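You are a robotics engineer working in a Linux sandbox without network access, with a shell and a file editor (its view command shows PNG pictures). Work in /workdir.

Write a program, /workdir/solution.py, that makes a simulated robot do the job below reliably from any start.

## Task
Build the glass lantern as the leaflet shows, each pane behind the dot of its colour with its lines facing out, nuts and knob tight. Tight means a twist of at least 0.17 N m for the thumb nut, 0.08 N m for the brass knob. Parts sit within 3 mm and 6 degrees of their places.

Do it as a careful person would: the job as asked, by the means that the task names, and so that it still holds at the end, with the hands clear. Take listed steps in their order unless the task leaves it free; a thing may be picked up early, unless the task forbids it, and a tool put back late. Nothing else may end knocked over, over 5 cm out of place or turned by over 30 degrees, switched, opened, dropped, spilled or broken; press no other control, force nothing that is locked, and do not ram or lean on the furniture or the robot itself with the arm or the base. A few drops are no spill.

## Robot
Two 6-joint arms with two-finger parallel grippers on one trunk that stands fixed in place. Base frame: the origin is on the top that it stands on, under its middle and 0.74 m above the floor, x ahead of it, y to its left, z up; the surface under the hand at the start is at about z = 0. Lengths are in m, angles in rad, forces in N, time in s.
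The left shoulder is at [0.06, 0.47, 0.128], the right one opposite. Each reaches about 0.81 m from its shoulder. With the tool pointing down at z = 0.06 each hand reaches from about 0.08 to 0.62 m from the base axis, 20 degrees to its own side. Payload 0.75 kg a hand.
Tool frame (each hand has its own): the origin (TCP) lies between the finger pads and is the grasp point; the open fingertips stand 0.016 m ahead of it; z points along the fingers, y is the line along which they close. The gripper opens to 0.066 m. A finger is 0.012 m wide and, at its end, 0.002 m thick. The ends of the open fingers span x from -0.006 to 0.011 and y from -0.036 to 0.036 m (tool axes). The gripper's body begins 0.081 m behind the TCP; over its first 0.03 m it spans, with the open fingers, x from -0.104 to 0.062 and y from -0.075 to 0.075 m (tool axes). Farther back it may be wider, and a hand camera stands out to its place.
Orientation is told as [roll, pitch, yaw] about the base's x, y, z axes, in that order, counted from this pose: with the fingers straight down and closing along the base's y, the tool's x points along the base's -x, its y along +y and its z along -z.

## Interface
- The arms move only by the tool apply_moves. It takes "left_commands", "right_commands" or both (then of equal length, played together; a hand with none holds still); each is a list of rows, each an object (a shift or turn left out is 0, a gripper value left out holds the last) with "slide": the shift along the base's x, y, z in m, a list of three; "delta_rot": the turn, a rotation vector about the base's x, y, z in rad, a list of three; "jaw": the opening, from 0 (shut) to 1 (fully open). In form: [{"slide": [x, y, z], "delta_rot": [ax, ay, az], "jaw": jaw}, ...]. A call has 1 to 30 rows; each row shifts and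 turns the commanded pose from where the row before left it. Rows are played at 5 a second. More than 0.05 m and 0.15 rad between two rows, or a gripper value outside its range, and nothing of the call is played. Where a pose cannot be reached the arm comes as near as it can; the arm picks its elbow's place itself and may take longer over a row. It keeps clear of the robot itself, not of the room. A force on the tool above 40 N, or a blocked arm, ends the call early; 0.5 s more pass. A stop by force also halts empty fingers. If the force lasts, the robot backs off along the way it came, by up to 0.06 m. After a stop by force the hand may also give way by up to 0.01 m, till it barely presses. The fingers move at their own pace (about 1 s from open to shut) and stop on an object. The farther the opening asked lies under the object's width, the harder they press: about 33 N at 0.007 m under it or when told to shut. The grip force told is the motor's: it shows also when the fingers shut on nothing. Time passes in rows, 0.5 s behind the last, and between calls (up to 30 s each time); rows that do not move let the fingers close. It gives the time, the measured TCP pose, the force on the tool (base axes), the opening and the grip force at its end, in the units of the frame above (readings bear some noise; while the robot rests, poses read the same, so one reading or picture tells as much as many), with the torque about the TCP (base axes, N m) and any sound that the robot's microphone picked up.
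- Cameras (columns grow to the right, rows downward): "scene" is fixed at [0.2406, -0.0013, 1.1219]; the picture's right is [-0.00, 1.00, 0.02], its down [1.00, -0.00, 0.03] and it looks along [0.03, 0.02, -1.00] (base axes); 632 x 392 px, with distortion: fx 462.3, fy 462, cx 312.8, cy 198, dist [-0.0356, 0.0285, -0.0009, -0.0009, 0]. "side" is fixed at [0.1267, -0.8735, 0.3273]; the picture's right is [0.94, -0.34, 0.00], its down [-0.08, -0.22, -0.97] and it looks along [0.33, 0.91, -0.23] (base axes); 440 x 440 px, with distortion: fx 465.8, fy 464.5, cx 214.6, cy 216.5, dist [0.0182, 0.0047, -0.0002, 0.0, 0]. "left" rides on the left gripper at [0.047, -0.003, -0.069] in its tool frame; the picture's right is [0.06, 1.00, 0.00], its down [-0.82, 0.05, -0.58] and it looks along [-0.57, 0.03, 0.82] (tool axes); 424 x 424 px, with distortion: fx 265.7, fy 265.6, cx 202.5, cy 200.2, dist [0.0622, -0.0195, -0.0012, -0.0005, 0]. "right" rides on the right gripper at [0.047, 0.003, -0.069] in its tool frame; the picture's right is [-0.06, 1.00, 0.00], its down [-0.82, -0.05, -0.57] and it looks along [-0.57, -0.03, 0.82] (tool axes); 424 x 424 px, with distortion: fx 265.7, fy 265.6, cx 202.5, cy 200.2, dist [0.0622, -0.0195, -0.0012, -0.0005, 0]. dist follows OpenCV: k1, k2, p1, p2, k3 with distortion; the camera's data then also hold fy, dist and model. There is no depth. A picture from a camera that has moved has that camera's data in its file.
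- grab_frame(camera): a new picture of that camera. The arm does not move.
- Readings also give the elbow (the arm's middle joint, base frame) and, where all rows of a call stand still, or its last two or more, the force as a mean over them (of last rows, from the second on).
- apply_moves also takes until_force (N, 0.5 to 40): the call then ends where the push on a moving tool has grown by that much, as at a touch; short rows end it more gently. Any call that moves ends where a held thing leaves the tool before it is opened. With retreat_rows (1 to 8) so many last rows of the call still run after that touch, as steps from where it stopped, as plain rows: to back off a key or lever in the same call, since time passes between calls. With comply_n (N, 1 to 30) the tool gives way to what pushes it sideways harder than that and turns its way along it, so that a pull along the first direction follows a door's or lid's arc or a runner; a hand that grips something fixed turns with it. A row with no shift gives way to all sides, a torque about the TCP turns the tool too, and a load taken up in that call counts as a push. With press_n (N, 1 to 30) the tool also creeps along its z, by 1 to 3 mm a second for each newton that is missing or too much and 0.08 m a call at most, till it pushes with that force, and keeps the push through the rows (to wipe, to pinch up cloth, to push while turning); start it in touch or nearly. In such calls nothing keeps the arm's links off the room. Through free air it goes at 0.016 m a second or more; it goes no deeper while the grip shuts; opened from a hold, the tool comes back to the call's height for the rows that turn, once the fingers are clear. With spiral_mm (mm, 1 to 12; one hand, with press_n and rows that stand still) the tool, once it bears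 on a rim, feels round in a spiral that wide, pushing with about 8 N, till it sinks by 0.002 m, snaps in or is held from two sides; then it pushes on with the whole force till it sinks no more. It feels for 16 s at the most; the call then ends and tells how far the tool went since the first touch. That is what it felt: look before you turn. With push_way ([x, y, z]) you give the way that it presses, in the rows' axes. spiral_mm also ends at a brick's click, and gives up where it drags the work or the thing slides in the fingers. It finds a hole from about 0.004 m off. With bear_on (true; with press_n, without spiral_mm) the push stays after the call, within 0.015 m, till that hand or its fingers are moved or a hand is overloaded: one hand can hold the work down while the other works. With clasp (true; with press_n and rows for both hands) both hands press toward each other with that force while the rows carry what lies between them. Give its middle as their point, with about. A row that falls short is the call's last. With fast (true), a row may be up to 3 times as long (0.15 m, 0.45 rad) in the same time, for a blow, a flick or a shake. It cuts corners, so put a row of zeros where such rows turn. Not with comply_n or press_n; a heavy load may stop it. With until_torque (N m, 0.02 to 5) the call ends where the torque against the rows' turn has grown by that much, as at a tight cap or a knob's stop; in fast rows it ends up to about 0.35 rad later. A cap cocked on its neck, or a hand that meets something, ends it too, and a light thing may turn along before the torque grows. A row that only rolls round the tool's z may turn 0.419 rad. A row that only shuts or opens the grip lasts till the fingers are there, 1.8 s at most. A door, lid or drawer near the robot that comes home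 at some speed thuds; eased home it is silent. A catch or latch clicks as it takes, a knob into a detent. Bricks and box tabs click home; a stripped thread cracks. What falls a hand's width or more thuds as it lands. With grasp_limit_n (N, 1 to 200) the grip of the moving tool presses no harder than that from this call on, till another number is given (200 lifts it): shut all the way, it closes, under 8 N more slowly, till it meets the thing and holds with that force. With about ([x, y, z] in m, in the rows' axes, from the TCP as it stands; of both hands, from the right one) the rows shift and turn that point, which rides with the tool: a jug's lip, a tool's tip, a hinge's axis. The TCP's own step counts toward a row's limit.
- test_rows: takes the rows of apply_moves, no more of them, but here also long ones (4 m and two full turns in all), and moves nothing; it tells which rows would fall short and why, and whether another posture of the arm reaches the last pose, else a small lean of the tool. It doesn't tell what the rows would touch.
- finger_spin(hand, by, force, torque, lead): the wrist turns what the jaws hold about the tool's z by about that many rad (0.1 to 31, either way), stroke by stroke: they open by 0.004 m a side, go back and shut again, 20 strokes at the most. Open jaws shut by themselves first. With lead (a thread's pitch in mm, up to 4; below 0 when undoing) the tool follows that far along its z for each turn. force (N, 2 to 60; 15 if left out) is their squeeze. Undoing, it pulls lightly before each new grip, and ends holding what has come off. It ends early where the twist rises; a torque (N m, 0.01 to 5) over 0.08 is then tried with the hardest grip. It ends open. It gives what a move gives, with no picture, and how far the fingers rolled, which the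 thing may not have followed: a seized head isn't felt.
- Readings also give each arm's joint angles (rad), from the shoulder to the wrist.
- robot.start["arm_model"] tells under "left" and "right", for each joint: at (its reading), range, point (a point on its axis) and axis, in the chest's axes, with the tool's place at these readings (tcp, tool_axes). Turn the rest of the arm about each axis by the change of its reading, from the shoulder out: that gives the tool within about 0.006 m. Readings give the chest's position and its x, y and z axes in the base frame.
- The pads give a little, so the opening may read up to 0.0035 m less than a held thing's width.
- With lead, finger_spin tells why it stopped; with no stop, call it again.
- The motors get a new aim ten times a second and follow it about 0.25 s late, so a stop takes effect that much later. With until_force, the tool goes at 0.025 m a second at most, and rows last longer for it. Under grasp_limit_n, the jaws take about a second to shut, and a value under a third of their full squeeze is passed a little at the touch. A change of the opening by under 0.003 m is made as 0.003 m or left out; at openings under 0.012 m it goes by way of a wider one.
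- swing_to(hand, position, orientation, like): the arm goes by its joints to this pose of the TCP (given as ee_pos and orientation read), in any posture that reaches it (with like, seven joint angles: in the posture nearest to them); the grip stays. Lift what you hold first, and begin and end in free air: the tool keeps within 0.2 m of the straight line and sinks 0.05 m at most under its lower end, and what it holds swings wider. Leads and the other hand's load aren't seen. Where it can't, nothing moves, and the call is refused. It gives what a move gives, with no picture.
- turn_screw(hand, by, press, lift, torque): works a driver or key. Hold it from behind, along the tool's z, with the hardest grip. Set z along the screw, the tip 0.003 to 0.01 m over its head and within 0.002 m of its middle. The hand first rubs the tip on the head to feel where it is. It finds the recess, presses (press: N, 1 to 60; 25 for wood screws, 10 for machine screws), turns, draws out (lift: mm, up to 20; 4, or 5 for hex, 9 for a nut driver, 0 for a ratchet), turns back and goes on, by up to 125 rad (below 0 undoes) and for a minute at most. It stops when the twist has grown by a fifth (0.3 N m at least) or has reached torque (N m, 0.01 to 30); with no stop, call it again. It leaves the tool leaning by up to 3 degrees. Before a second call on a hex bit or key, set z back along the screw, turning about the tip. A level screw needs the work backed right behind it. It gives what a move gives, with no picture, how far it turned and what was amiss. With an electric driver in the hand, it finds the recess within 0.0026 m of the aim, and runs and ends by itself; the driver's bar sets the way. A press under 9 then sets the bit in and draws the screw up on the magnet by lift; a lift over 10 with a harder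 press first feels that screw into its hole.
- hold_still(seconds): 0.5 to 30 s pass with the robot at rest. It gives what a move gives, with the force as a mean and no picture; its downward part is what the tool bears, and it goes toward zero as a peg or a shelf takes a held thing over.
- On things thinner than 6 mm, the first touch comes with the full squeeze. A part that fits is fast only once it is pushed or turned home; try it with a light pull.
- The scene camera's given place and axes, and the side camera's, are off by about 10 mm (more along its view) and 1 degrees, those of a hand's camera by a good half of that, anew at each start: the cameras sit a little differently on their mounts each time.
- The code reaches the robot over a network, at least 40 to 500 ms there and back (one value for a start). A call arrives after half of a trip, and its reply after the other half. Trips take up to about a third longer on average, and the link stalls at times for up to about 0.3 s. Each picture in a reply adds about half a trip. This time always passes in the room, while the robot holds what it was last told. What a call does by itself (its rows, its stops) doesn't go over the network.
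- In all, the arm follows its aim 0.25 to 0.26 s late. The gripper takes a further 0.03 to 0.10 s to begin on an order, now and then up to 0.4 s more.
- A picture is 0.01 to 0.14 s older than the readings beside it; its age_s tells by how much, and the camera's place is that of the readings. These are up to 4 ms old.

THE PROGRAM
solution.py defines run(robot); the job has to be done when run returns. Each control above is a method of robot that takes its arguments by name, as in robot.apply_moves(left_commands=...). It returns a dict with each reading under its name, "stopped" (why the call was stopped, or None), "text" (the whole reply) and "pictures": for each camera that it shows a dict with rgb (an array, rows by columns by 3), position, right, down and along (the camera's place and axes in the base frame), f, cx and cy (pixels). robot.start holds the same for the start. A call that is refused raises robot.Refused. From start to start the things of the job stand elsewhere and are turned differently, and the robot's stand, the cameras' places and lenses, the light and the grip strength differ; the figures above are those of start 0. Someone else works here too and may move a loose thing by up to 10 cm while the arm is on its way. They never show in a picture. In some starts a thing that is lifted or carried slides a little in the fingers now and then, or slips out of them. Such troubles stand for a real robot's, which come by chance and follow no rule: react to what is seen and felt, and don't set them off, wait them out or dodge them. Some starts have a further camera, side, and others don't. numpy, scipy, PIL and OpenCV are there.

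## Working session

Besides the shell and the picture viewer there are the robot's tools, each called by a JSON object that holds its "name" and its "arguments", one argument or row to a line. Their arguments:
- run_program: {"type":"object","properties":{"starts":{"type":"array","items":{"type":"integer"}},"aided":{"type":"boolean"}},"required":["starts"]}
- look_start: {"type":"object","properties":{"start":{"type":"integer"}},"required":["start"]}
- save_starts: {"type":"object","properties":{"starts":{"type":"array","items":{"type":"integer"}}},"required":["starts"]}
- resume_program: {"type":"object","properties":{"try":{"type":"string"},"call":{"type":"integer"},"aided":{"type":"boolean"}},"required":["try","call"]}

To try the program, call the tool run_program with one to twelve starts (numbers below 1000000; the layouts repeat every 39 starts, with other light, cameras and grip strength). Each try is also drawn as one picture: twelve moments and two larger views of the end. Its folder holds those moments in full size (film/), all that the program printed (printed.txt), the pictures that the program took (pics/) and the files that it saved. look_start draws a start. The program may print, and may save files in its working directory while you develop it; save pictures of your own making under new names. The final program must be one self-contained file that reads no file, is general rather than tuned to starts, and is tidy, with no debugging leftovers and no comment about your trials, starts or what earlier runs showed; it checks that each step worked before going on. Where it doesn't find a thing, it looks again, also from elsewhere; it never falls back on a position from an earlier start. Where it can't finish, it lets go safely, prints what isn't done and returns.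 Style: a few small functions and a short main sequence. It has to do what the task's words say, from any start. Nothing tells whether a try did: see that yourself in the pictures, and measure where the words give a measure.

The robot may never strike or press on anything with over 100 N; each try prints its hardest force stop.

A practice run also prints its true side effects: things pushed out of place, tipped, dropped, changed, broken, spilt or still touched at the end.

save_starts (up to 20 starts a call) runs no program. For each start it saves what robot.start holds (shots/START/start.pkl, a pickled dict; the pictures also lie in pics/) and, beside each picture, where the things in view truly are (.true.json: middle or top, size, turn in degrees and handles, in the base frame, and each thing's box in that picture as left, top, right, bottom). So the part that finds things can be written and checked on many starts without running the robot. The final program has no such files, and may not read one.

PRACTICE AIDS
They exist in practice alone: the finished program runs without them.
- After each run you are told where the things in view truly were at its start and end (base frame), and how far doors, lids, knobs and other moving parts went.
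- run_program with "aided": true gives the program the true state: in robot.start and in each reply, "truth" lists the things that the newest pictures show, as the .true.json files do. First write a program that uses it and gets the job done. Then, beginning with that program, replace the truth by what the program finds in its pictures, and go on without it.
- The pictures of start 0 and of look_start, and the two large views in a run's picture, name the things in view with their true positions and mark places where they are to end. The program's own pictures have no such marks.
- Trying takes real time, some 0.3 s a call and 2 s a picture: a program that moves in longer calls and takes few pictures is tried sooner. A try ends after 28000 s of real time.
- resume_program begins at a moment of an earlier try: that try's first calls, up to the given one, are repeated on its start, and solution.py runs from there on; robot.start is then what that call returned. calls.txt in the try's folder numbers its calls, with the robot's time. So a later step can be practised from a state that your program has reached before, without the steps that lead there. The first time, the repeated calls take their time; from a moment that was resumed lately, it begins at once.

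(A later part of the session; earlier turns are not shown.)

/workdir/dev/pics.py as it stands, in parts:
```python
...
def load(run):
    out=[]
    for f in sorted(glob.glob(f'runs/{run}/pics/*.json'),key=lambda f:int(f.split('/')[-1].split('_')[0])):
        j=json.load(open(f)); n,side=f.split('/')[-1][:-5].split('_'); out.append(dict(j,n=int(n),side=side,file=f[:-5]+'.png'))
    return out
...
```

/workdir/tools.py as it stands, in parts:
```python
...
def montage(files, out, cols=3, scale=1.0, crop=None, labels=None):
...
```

View /workdir/runs/044_start232/film.png

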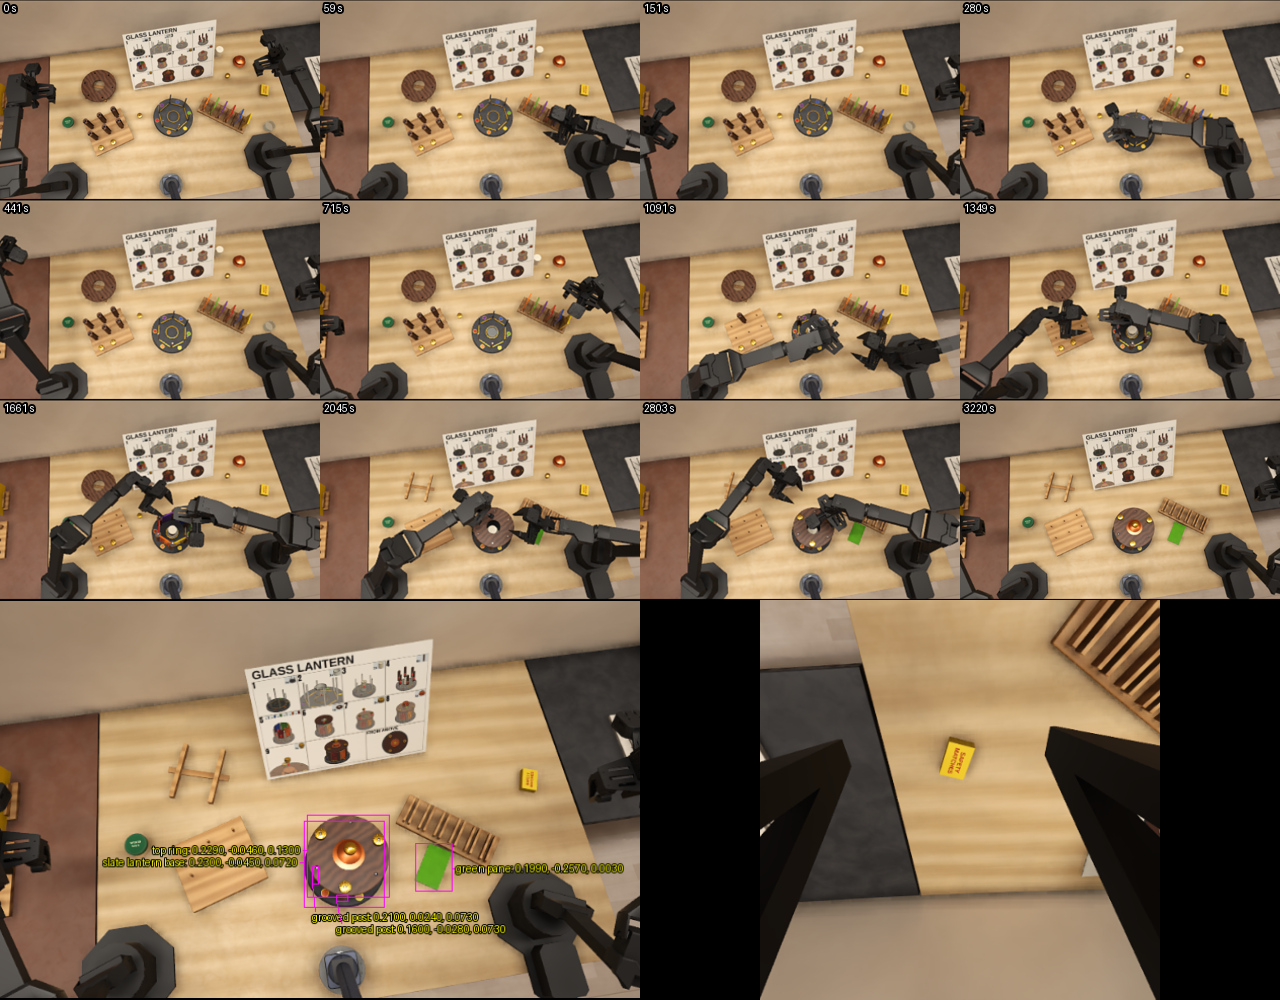

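```bash
cd /workdir && cat tools.py | head -30; cat > tmp/a.py <<'E'
from dev.pics import *
P=load('044_start232')
import itertools
for p in P[150:420]:
    print(p['n'],p['side'][0],*(np.array(p['position'])*1e3).round().astype(int),end=' | ')
E
./py tmp/a.py
```

```text
import cv2, numpy as np, glob, json, pickle
def montage(files, out, cols=3, scale=1.0, crop=None, labels=None):
    ims=[]
    for i,f in enumerate(files):
        im=cv2.imread(f) if isinstance(f,str) else f.copy()
        if crop: im=im[crop[1]:crop[3],crop[0]:crop[2]]
        if scale!=1: im=cv2.resize(im,None,fx=scale,fy=scale,interpolation=cv2.INTER_CUBIC if scale>1 else cv2.INTER_AREA)
        im=np.ascontiguousarray(im)
        lab=labels[i] if labels else (f.split('/')[-1] if isinstance(f,str) else str(i))
        cv2.putText(im,str(lab),(3,14),0,0.5,(0,0,0),3); cv2.putText(im,str(lab),(3,14),0,0.5,(0,255,255),1)
        ims.append(im)
    h=max(i.shape[0] for i in ims); w=max(i.shape[1] for i in ims)
    rows=(len(ims)+cols-1)//cols
    M=np.zeros((rows*h,cols*w,3),np.uint8)
    for k,im in enumerate(ims):
        r,c=divmod(k,cols); M[r*h:r*h+im.shape[0],c*w:c*w+im.shape[1]]=im
    cv2.imwrite(out,M)
def plot(series, out, w=900,h=420, cols=2):
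    """series: list of (title, [(x,y),...])"""
    ims=[]
    C=[(255,0,0),(0,0,255),(0,150,0),(0,140,255),(200,0,200),(0,0,0),(150,150,0)]
    for title,S in series:
        im=np.full((h,w,3),255,np.uint8)
        X=np.concatenate([np.asarray(s[0],float) for s in S]);Y=np.concatenate([np.asarray(s[1],float) for s in S])
        x0,x1,y0,y1=X.min(),X.max()+1e-9,Y.min(),Y.max()+1e-9
        fx=lambda x:(50+(np.asarray(x)-x0)/(x1-x0)*(w-70)).astype(int); fy=lambda y:(h-25-(np.asarray(y)-y0)/(y1-y0)*(h-50)).astype(int)
        def ticks(a,b):
            s=10**np.floor(np.log10((b-a)/5)); s*=min(k for k in(1,2,5,10) if (b-a)/(s*k)<=10)
            return np.arange(np.ceil(a/s),np.floor(b/s)+1)*s
        for t in ticks(x0,x1): cv2.line(im,(int(fx(t)),20),(int(fx(t)),h-20),(225,225,225)); cv2.putText(im,'%g'%round(t,6),(int(fx(t))-10,h-6),0,0.4,(0,0,0))
382 r 591 -343 188 | 385 r 591 -342 157 | 388 r 592 -343 137 | 393 r 413 -159 181 | 402 r 417 -161 180 | 405 r 382 -182 168 | 408 r 382 -181 140 | 411 r 381 -181 115 | 414 r 383 -182 117 | 419 r 211 -91 278 | 420 l 383 149 124 | 422 r 213 -90 171 | 423 l 382 148 122 | 425 r 212 -88 173 | 426 l 382 148 122 | 428 r 214 -90 172 | 429 l 382 148 121 | 431 r 211 -90 173 | 432 l 382 148 121 | 434 r 210 -90 170 | 435 l 382 148 120 | 438 r 211 -89 161 | 439 l 382 148 120 | 441 r 211 -89 142 | 442 l 382 148 120 | 445 r 212 -89 187 | 446 l 382 148 120 | 449 l 273 310 240 | 452 l 275 311 209 | 455 l 274 310 186 | 460 l 311 -70 331 | 461 r 145 -227 195 | 463 l 314 -72 303 | 464 r 145 -226 196 | 466 l 313 -72 304 | 467 r 145 -226 196 | 469 l 314 -72 305 | 470 r 145 -226 196 | 473 l 313 -72 304 | 474 r 145 -225 197 | 476 l 313 -71 292 | 477 r 145 -225 197 | 479 l 313 -72 272 | 480 r 145 -225 197 | 482 l 313 -72 190 | 483 r 145 -225 197 | 486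 l 313 -72 239 | 487 r 145 -225 197 | 490 l 293 382 216 | 493 l 293 380 188 | 496 l 293 381 166 | 501 l 232 40 325 | 502 r 141 -175 209 | 505 l 231 40 296 | 506 r 141 -175 209 | 508 l 231 40 285 | 509 r 141 -174 209 | 511 l 231 40 265 | 512 r 141 -174 209 | 514 l 232 40 169 | 515 r 141 -174 209 | 518 l 231 40 209 | 519 r 141 -173 209 | 522 l 336 203 222 | 525 l 337 206 195 | 528 l 336 204 173 | 533 l 187 62 313 | 534 r 97 -177 196 | 536 l 186 65 292 | 537 r 97 -177 196 | 540 l 186 65 278 | 541 r 97 -176 196 | 543 l 187 64 256 | 544 r 97 -176 196 | 546 l 188 64 175 | 547 r 97 -176 196 | 550 l 186 65 223 | 551 r 97 -176 196 | 554 l 343 243 225 | 556 l 344 243 198 | 560 l 344 243 175 | 565 l 140 -70 326 | 566 r 264 -208 209 | 568 l 142 -63 311 | 569 r 265 -207 210 | 571 l 143 -64 311 | 572 r 265 -207 210 | 574 l 143 -65 309 | 575 r 265 -207 210 | 578 l 143 -65 296 | 579 r 266 -206 210 | 581 l 143 -66 277 | 582 r 266 -206 210 | 584 l 143 -65 181 | 585 r 266 -206 210 | 588 l 143 -67 228 | 589 r 266 -206 210 | 592 l 271 257 234 | 595 l 269 260 207 | 598 l 268 258 184 | 604 l 184 -105 332 | 605 r 76 -275 186 | 607 l 184 -106 306 | 608 r 76 -275 185 | 610 l 185 -106 306 | 611 r 76 -275 184 | 613 l 184 -106 305 | 615 r 76 -275 184 | 617 l 183 -106 293 | 618 r 76 -275 184 | 620 l 183 -108 268 | 621 r 76 -275 183 | 623 l 184 -108 192 | 624 r 76 -276 183 | 627 l 184 -108 238 | 628 r 76 -276 183 | 632 l 264 243 193 | 635 l 263 240 165 | 638 l 263 238 144 | 643 l 220 -43 298 | 644 r 87 -231 198 | 646 l 222 -46 273 | 647 r 86 -230 199 | 649 l 221 -48 277 | 650 r 86 -229 199 | 652 l 222 -49 261 | 653 r 86 -229 200 | 656 l 222 -48 240 | 657 r 86 -228 200 | 659 l 222 -48 147 | 660 r 86 -228 200 | 663 l 223 -48 196 | 664 r 86 -228 200 | 667 r 339 -246 249 | 670 r 163 -468 246 | 672 r 283 -392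 210 | 675 r 280 -392 180 | 678 r 280 -394 159 | 683 r 248 -124 309 | 684 l 140 93 195 | 686 r 248 -125 284 | 687 l 140 92 196 | 689 r 248 -125 285 | 690 l 140 92 196 | 693 r 248 -125 270 | 694 l 140 91 196 | 696 r 246 -125 249 | 697 l 140 91 196 | 699 r 247 -125 178 | 700 l 140 91 196 | 703 r 246 -126 221 | 704 l 140 90 196 | 708 r 386 -182 251 | 711 r 205 -408 247 | 713 r 330 -330 211 | 716 r 328 -331 181 | 719 r 328 -330 160 | 724 r 310 -76 312 | 725 l 410 163 192 | 727 r 309 -79 284 | 728 l 410 163 193 | 730 r 309 -80 284 | 731 l 410 163 192 | 733 r 309 -80 272 | 734 l 410 162 193 | 737 r 308 -78 251 | 738 l 410 162 192 | 740 r 308 -79 180 | 741 l 411 162 192 | 744 r 308 -80 227 | 745 l 411 162 192 | 749 r 359 -214 251 | 752 r 178 -436 248 | 754 r 234 -295 219 | 757 r 237 -295 187 | 760 r 239 -296 165 | 765 r 205 14 313 | 766 l 269 238 193 | 768 r 210 23 284 | 769 l 269 237 193 | 771 r 209 25 284 | 772 l 269 237 193 | 774 r 210 23 282 | 775 l 269 237 193 | 777 r 210 24 273 | 778 l 269 237 193 | 781 r 209 22 253 | 782 l 269 237 193 | 784 r 209 23 180 | 785 l 270 236 193 | 788 r 208 22 229 | 789 l 270 236 193 | 792 r 430 -123 258 | 795 r 255 -347 246 | 797 r 312 -202 219 | 800 r 313 -202 188 | 803 r 312 -202 168 | 808 r 159 -43 314 | 809 l 70 190 194 | 811 r 158 -41 283 | 812 l 69 190 194 | 814 r 158 -41 271 | 815 l 69 189 195 | 817 r 158 -41 249 | 818 l 69 188 195 | 820 r 158 -41 179 | 821 l 69 188 195 | 824 r 158 -40 225 | 825 l 69 188 195 | 830 r 312 -277 249 | 833 r 142 -498 247 | 835 r 190 -356 217 | 838 r 190 -356 189 | 841 r 190 -358 166 | 846 r 188 -114 305 | 847 l 331 92 191 | 849 r 187 -115 281 | 850 l 331 91 191 | 852 r 186 -115 265 | 853 l 332 90 191 | 855 r 187 -116 246 | 856 l 332 90 191 | 858 r 187 -116 176 | 859 l 332 90 191 | 862 r 186 -117 218 | 863 l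 332 89 190 | 867 r 412 -152 251 | 871 r 229 -378 246 | 873 r 286 -234 219 | 876 r 288 -234 188 | 879 r 286 -236 168 | 885 r 267 -125 307 | 886 l 210 117 194 | 888 r 243 -122 307 | 889 l 210 116 194 | 891 r 242 -120 306 | 892 l 210 116 194 | 894 r 244 -123 309 | 895 l 211 115 194 | 897 r 241 -122 309 | 898 l 211 115 194 | 900 r 230 -120 305 | 901 l 211 115 194 | 903 r 229 -120 297 | 904 l 210 115 194 | 906 r 233 -122 295 | 907 l 210 114 194 | 910 r 235 -120 311 | 911 l 210 114 194 | 913 r 234 -121 312 | 914 l 210 114 193 | 916 r 217 -119 305 | 917 l 210 114 193 | 919 r 216 -119 297 | 920 l 210 114 193 | 926 r 227 -120 342 | 927 l 349 42 183 | 929 r 239 -121 318 | 930 l 350 41 183 | 932 r 240 -121 316 | 933 l 350 41 183 | 935 r 243 -122 316 | 936 l 350 40 183 | 938 r 246 -122 317 | 939 l 350 40 182 | 941 r 248 -123 303 | 942 l 350 40 182 | 944 r 252 -127 296 | 945 l 350 40 182 | 948 r 245 -123 318 | 
```

```bash
cd /workdir && cat > tmp/a.py <<'E'
from dev.pics import *
P=load('044_start232')
Q=[p for p in P if 884<p['n']<1100]
print(*['%d%s %d,%d,%d'%(p['n'],p['side'][0],*np.array(p['position'])*1e3) for p in Q if p['side']=='right'],sep=' | ')
S=[p for p in P if p['n'] in (879,885,886,888,889,900,901,903,904,916,917,919,920,926,927,944,945)]
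montage([p['file'] for p in S[:15]],'tmp/m1.png',5,0.8)
E
./py tmp/a.py
```

```text
885r 267,-125,307 | 888r 242,-121,307 | 891r 241,-120,305 | 894r 243,-123,309 | 897r 240,-121,309 | 900r 229,-120,305 | 903r 229,-120,296 | 906r 232,-122,294 | 910r 234,-120,310 | 913r 234,-121,311 | 916r 216,-119,304 | 919r 215,-119,296 | 926r 227,-119,342 | 929r 238,-121,318 | 932r 240,-121,315 | 935r 243,-121,315 | 938r 246,-122,316 | 941r 247,-122,303 | 944r 252,-126,295 | 948r 244,-123,317 | 951r 247,-123,318 | 954r 257,-124,300 | 957r 255,-124,300 | 960r 254,-125,287 | 963r 253,-123,271 | 966r 274,-134,220 | 970r 262,-124,321 | 973r 264,-125,321 | 976r 264,-125,310 | 979r 266,-128,289 | 982r 269,-132,220 | 987r 265,-127,324 | 990r 266,-127,327 | 993r 269,-129,324 | 996r 269,-128,310 | 999r 266,-126,288 | 1002r 270,-130,220 | 1006r 267,-127,325 | 1009r 270,-127,328 | 1012r 273,-128,324 | 1015r 274,-129,328 | 1018r 277,-129,330 | 1021r 279,-129,328 | 1024r 280,-129,332 | 1027r 282,-129,331 | 1030r 281,-129,334 | 1033r 280,-129,336 | 1036r 276,-129,337 | 1039r 277,-129,339 | 1042r 276,-129,326 | 1045r 274,-128,306 | 1048r 273,-130,231 | 1052r 272,-130,274 | 1069r 365,-235,217 | 1072r 365,-234,218 | 1075r 365,-234,218 | 1078r 365,-233,218 | 1082r 366,-233,218
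```

View /workdir/tmp/m1.png

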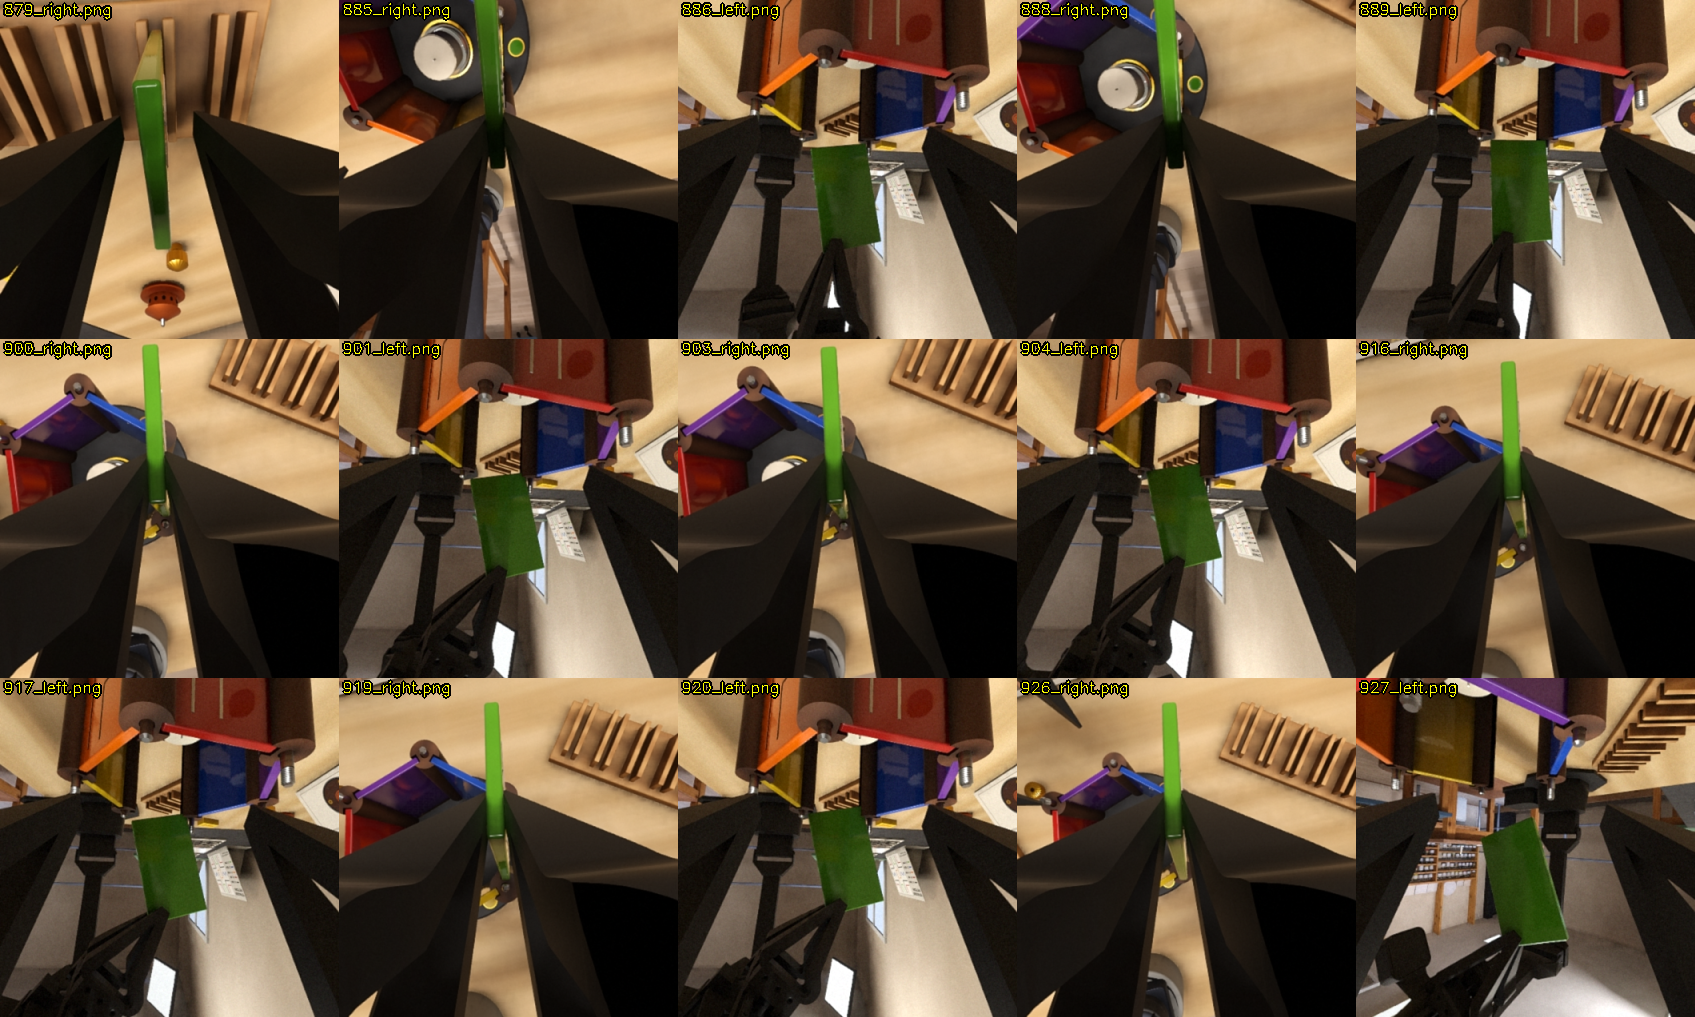

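```bash
cd /workdir && cat > tmp/a.py <<'E'
from dev.pics import *
P=load('044_start232')
S=[p for p in P if p['n'] in (891,892,894,895,897,898,963,964,966,967,1002,1003,1039,1040,1045,1046,1048,1049,1052,1053)]
montage([p['file'] for p in S],'tmp/m1.png',6,0.75)
S=[p for p in P if 1053<p['n']<1110]
print([(p['n'],p['side'][0]) for p in S])
montage([p['file'] for p in S[:18]],'tmp/m2.png',6,0.7)
E
./py tmp/a.py
```

```text
[(1057, 'l'), (1060, 'l'), (1063, 'l'), (1068, 'l'), (1069, 'r'), (1071, 'l'), (1072, 'r'), (1074, 'l'), (1075, 'r'), (1077, 'l'), (1078, 'r'), (1081, 'l'), (1082, 'r'), (1085, 'l'), (1088, 'l'), (1091, 'l'), (1095, 'l'), (1100, 'l'), (1101, 'r'), (1103, 'l'), (1104, 'r'), (1108, 'l'), (1109, 'r')]
```

View /workdir/tmp/m1.png

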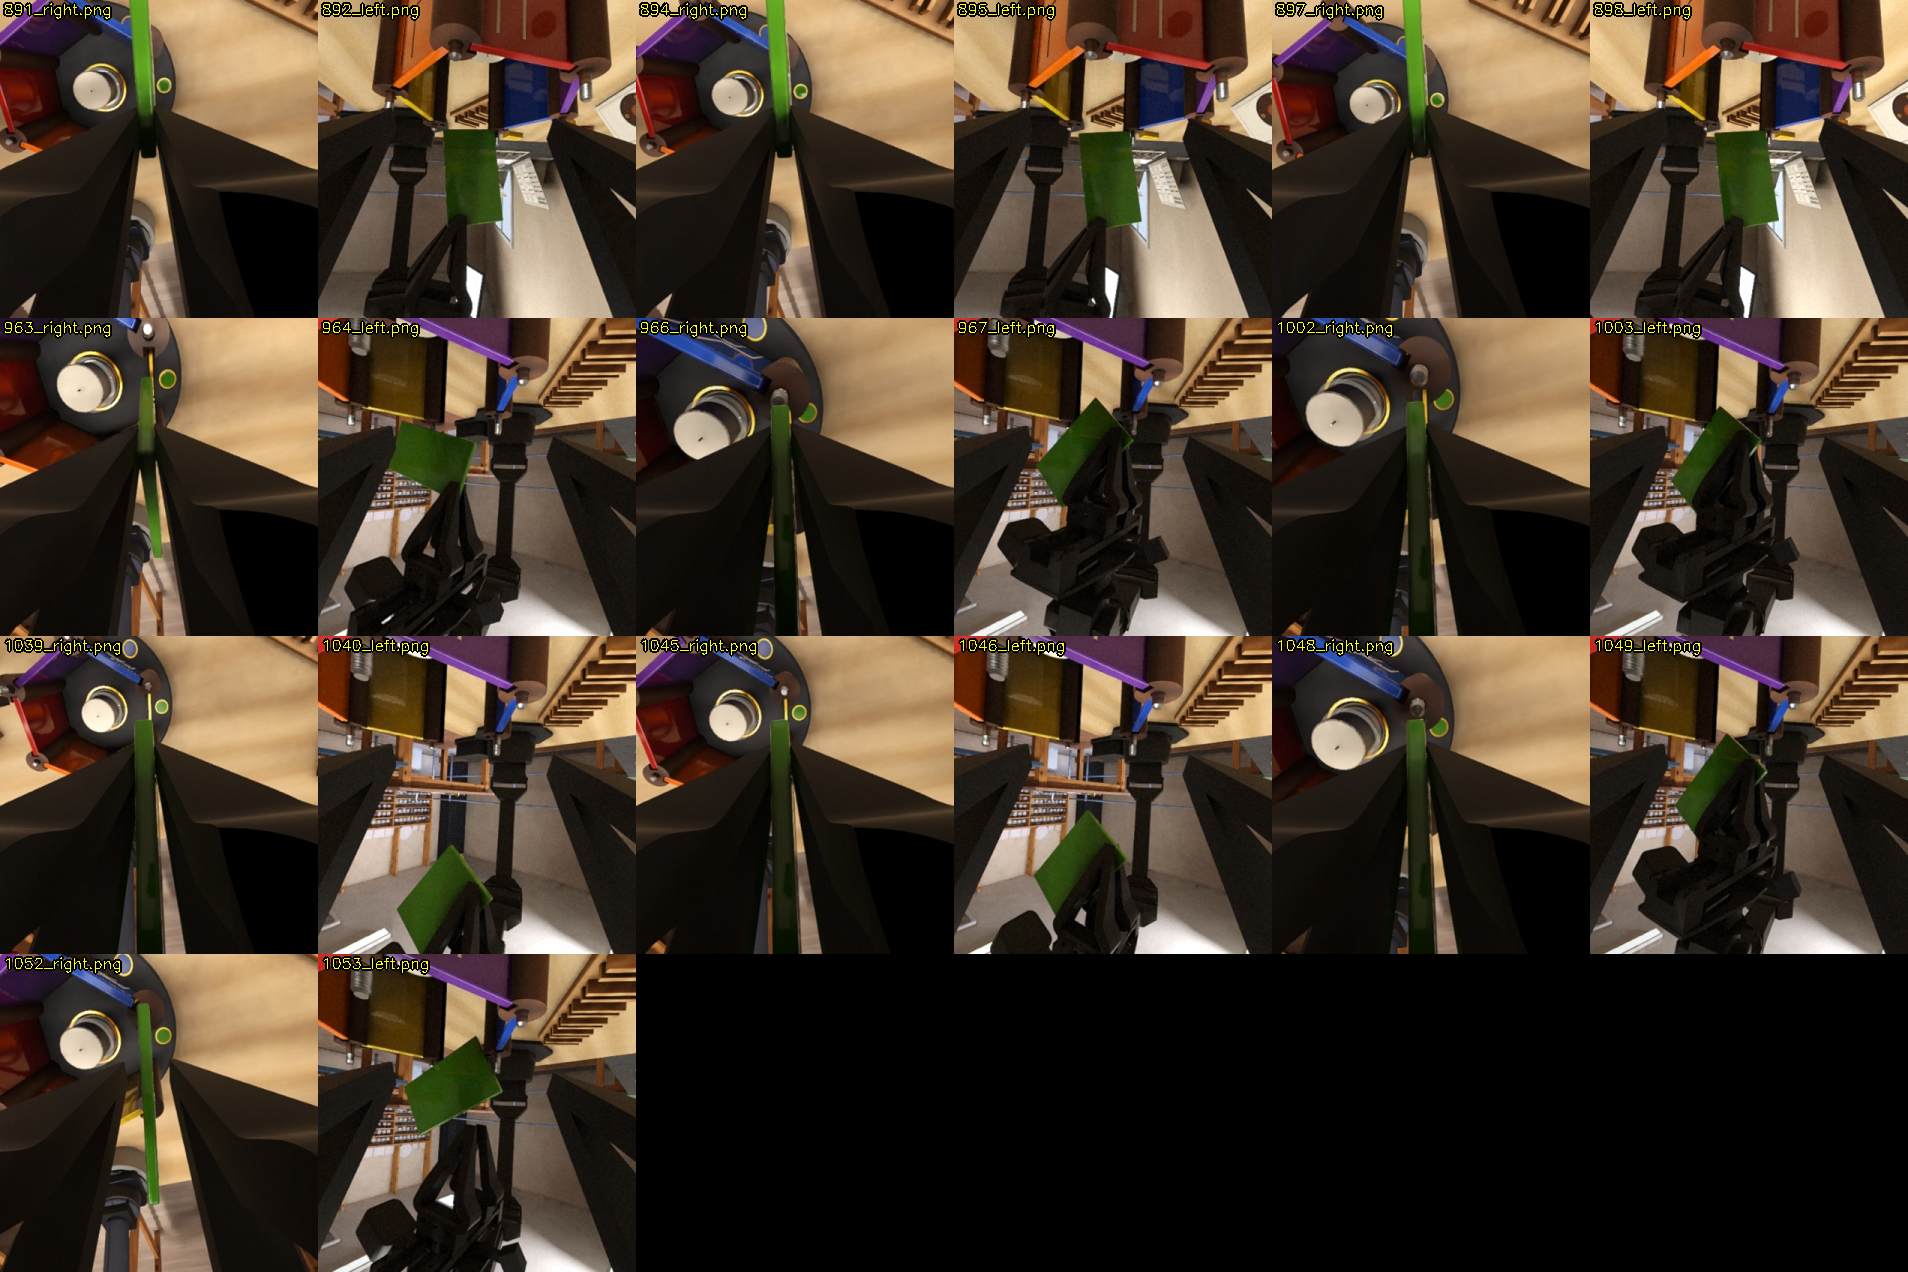

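```bash
cd /workdir && cat > tmp/a.py <<'E'
from dev.pics import *
P=load('044_start232')
S=[p for p in P if p['n'] in (754,757,760,765,766,797,800,803,808,809,835,838,841,846,847,873,876,879,885,886)]
montage([p['file'] for p in S],'tmp/m1.png',5,0.75)
for p in S:
    if p['side']=='right': print(p['n'],np.array(p['position'])*1e3,p['along'],p['down'])
E
./py tmp/a.py; sed -n '870,892p' runs/044_start232/calls.txt
```

```text
754 [ 233.9 -294.6  218.7] [0.3594, -0.3587, -0.8615] [0.6114, -0.607, 0.5077]
757 [ 237.1 -295.1  187.1] [0.3536, -0.3612, -0.8629] [0.6099, -0.6105, 0.5054]
760 [ 239.3 -296.4  165.4] [0.3507, -0.3703, -0.8601] [0.6014, -0.615, 0.5101]
765 [205.4  14.3 312.6] [0.5004, -0.1235, -0.857] [0.8139, -0.2704, 0.5142]
797 [ 312.2 -202.1  218.6] [0.3555, -0.3606, -0.8622] [0.6217, -0.5977, 0.5064]
800 [ 312.8 -201.8  188.5] [0.3351, -0.3764, -0.8638] [0.5994, -0.6222, 0.5036]
803 [ 312.1 -202.4  167.6] [0.3466, -0.3733, -0.8606] [0.6079, -0.6093, 0.5091]
808 [159.3 -43.  313.6] [0.3523, 0.3871, -0.8521] [0.648, 0.5561, 0.5205]
835 [ 190.1 -356.2  216.9] [0.3671, -0.3491, -0.8622] [0.6066, -0.6129, 0.5063]
838 [ 190.2 -356.4  189. ] [0.3547, -0.3639, -0.8612] [0.5872, -0.6301, 0.5081]
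841 [ 190.  -358.2  166.3] [0.3567, -0.3626, -0.861] [0.5998, -0.6176, 0.5086]
846 [ 187.6 -113.6  305.3] [-0.1852, 0.5516, -0.8133] [-0.1282, 0.807, 0.5765]
873 [ 286.1 -234.1  218.8] [0.355, -0.3605, -0.8626] [0.6138, -0.606, 0.5059]
876 [ 288.  -234.3  188.3] [0.3412, -0.3808, -0.8594] [0.5939, -0.6213, 0.5111]
879 [ 285.9 -235.5  167.6] [0.3494, -0.3693, -0.8612] [0.6078, -0.6101, 0.5082]
885 [ 267.3 -125.2  307.2] [-0.6139, 0.1862, -0.767] [-0.7298, 0.2362, 0.6415]
870 1588.0 s grab_frame
871 1588.2 s grab_frame
872 1591.2 s apply_moves
873 1591.3 s grab_frame
874 1591.5 s grab_frame
875 1594.8 s apply_moves
876 1595.0 s grab_frame
877 1595.1 s grab_frame
878 1598.5 s apply_moves
879 1598.6 s grab_frame
880 1598.8 s grab_frame
881 1602.6 s apply_moves
882 1602.7 s grab_frame
883 1602.9 s grab_frame
884 1605.4 s apply_moves
885 1605.5 s grab_frame
886 1605.7 s grab_frame
887 1607.6 s apply_moves
888 1609.8 s apply_moves
889 1610.0 s grab_frame
890 1610.2 s grab_frame
891 1613.3 s apply_moves
892 1613.4 s grab_frame
```

View /workdir/tmp/m1.png

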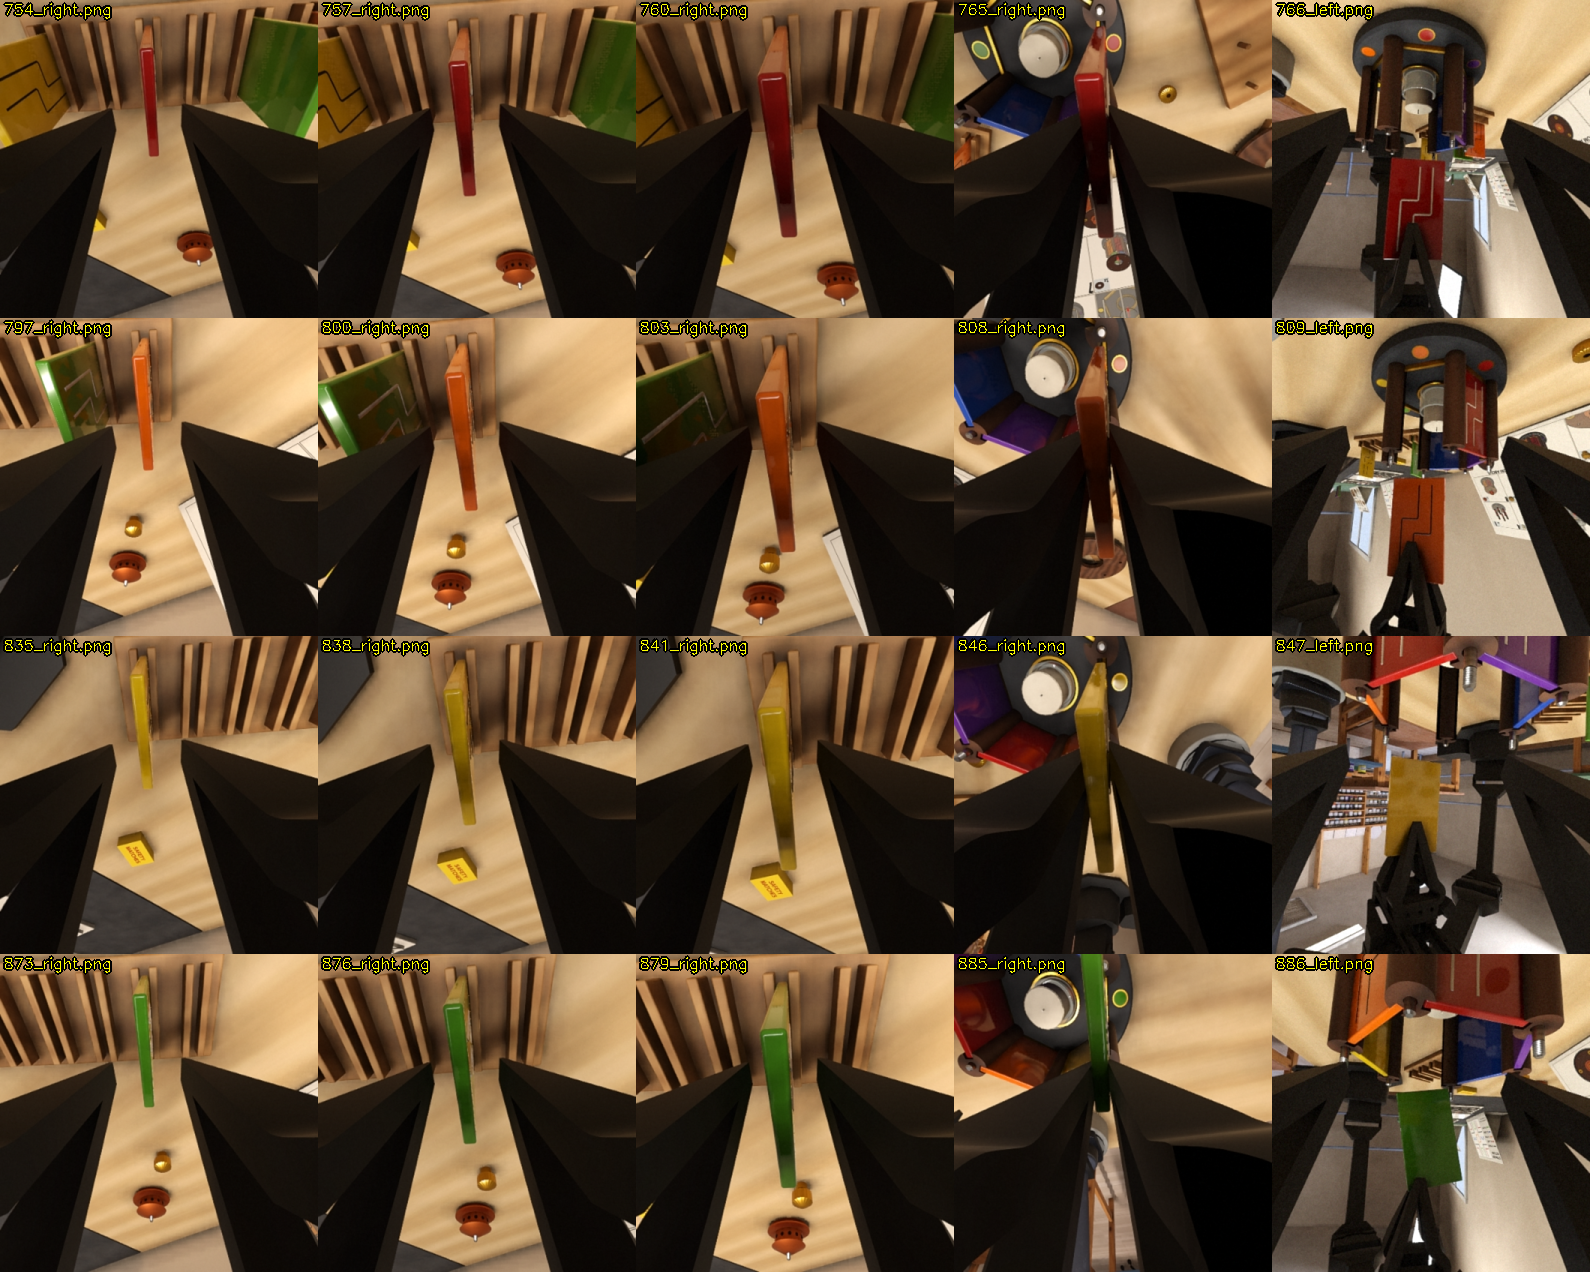

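{"name": "save_starts", "arguments": {
  "starts": [232,237]
}}

```text
shots/232: start.pkl, pics/000_scene.true.json, pics/000_right.true.json, pics/000_left.true.json, pics/000_side.true.json
shots/237: start.pkl, pics/000_scene.true.json, pics/000_right.true.json, pics/000_left.true.json, pics/000_side.true.json
```

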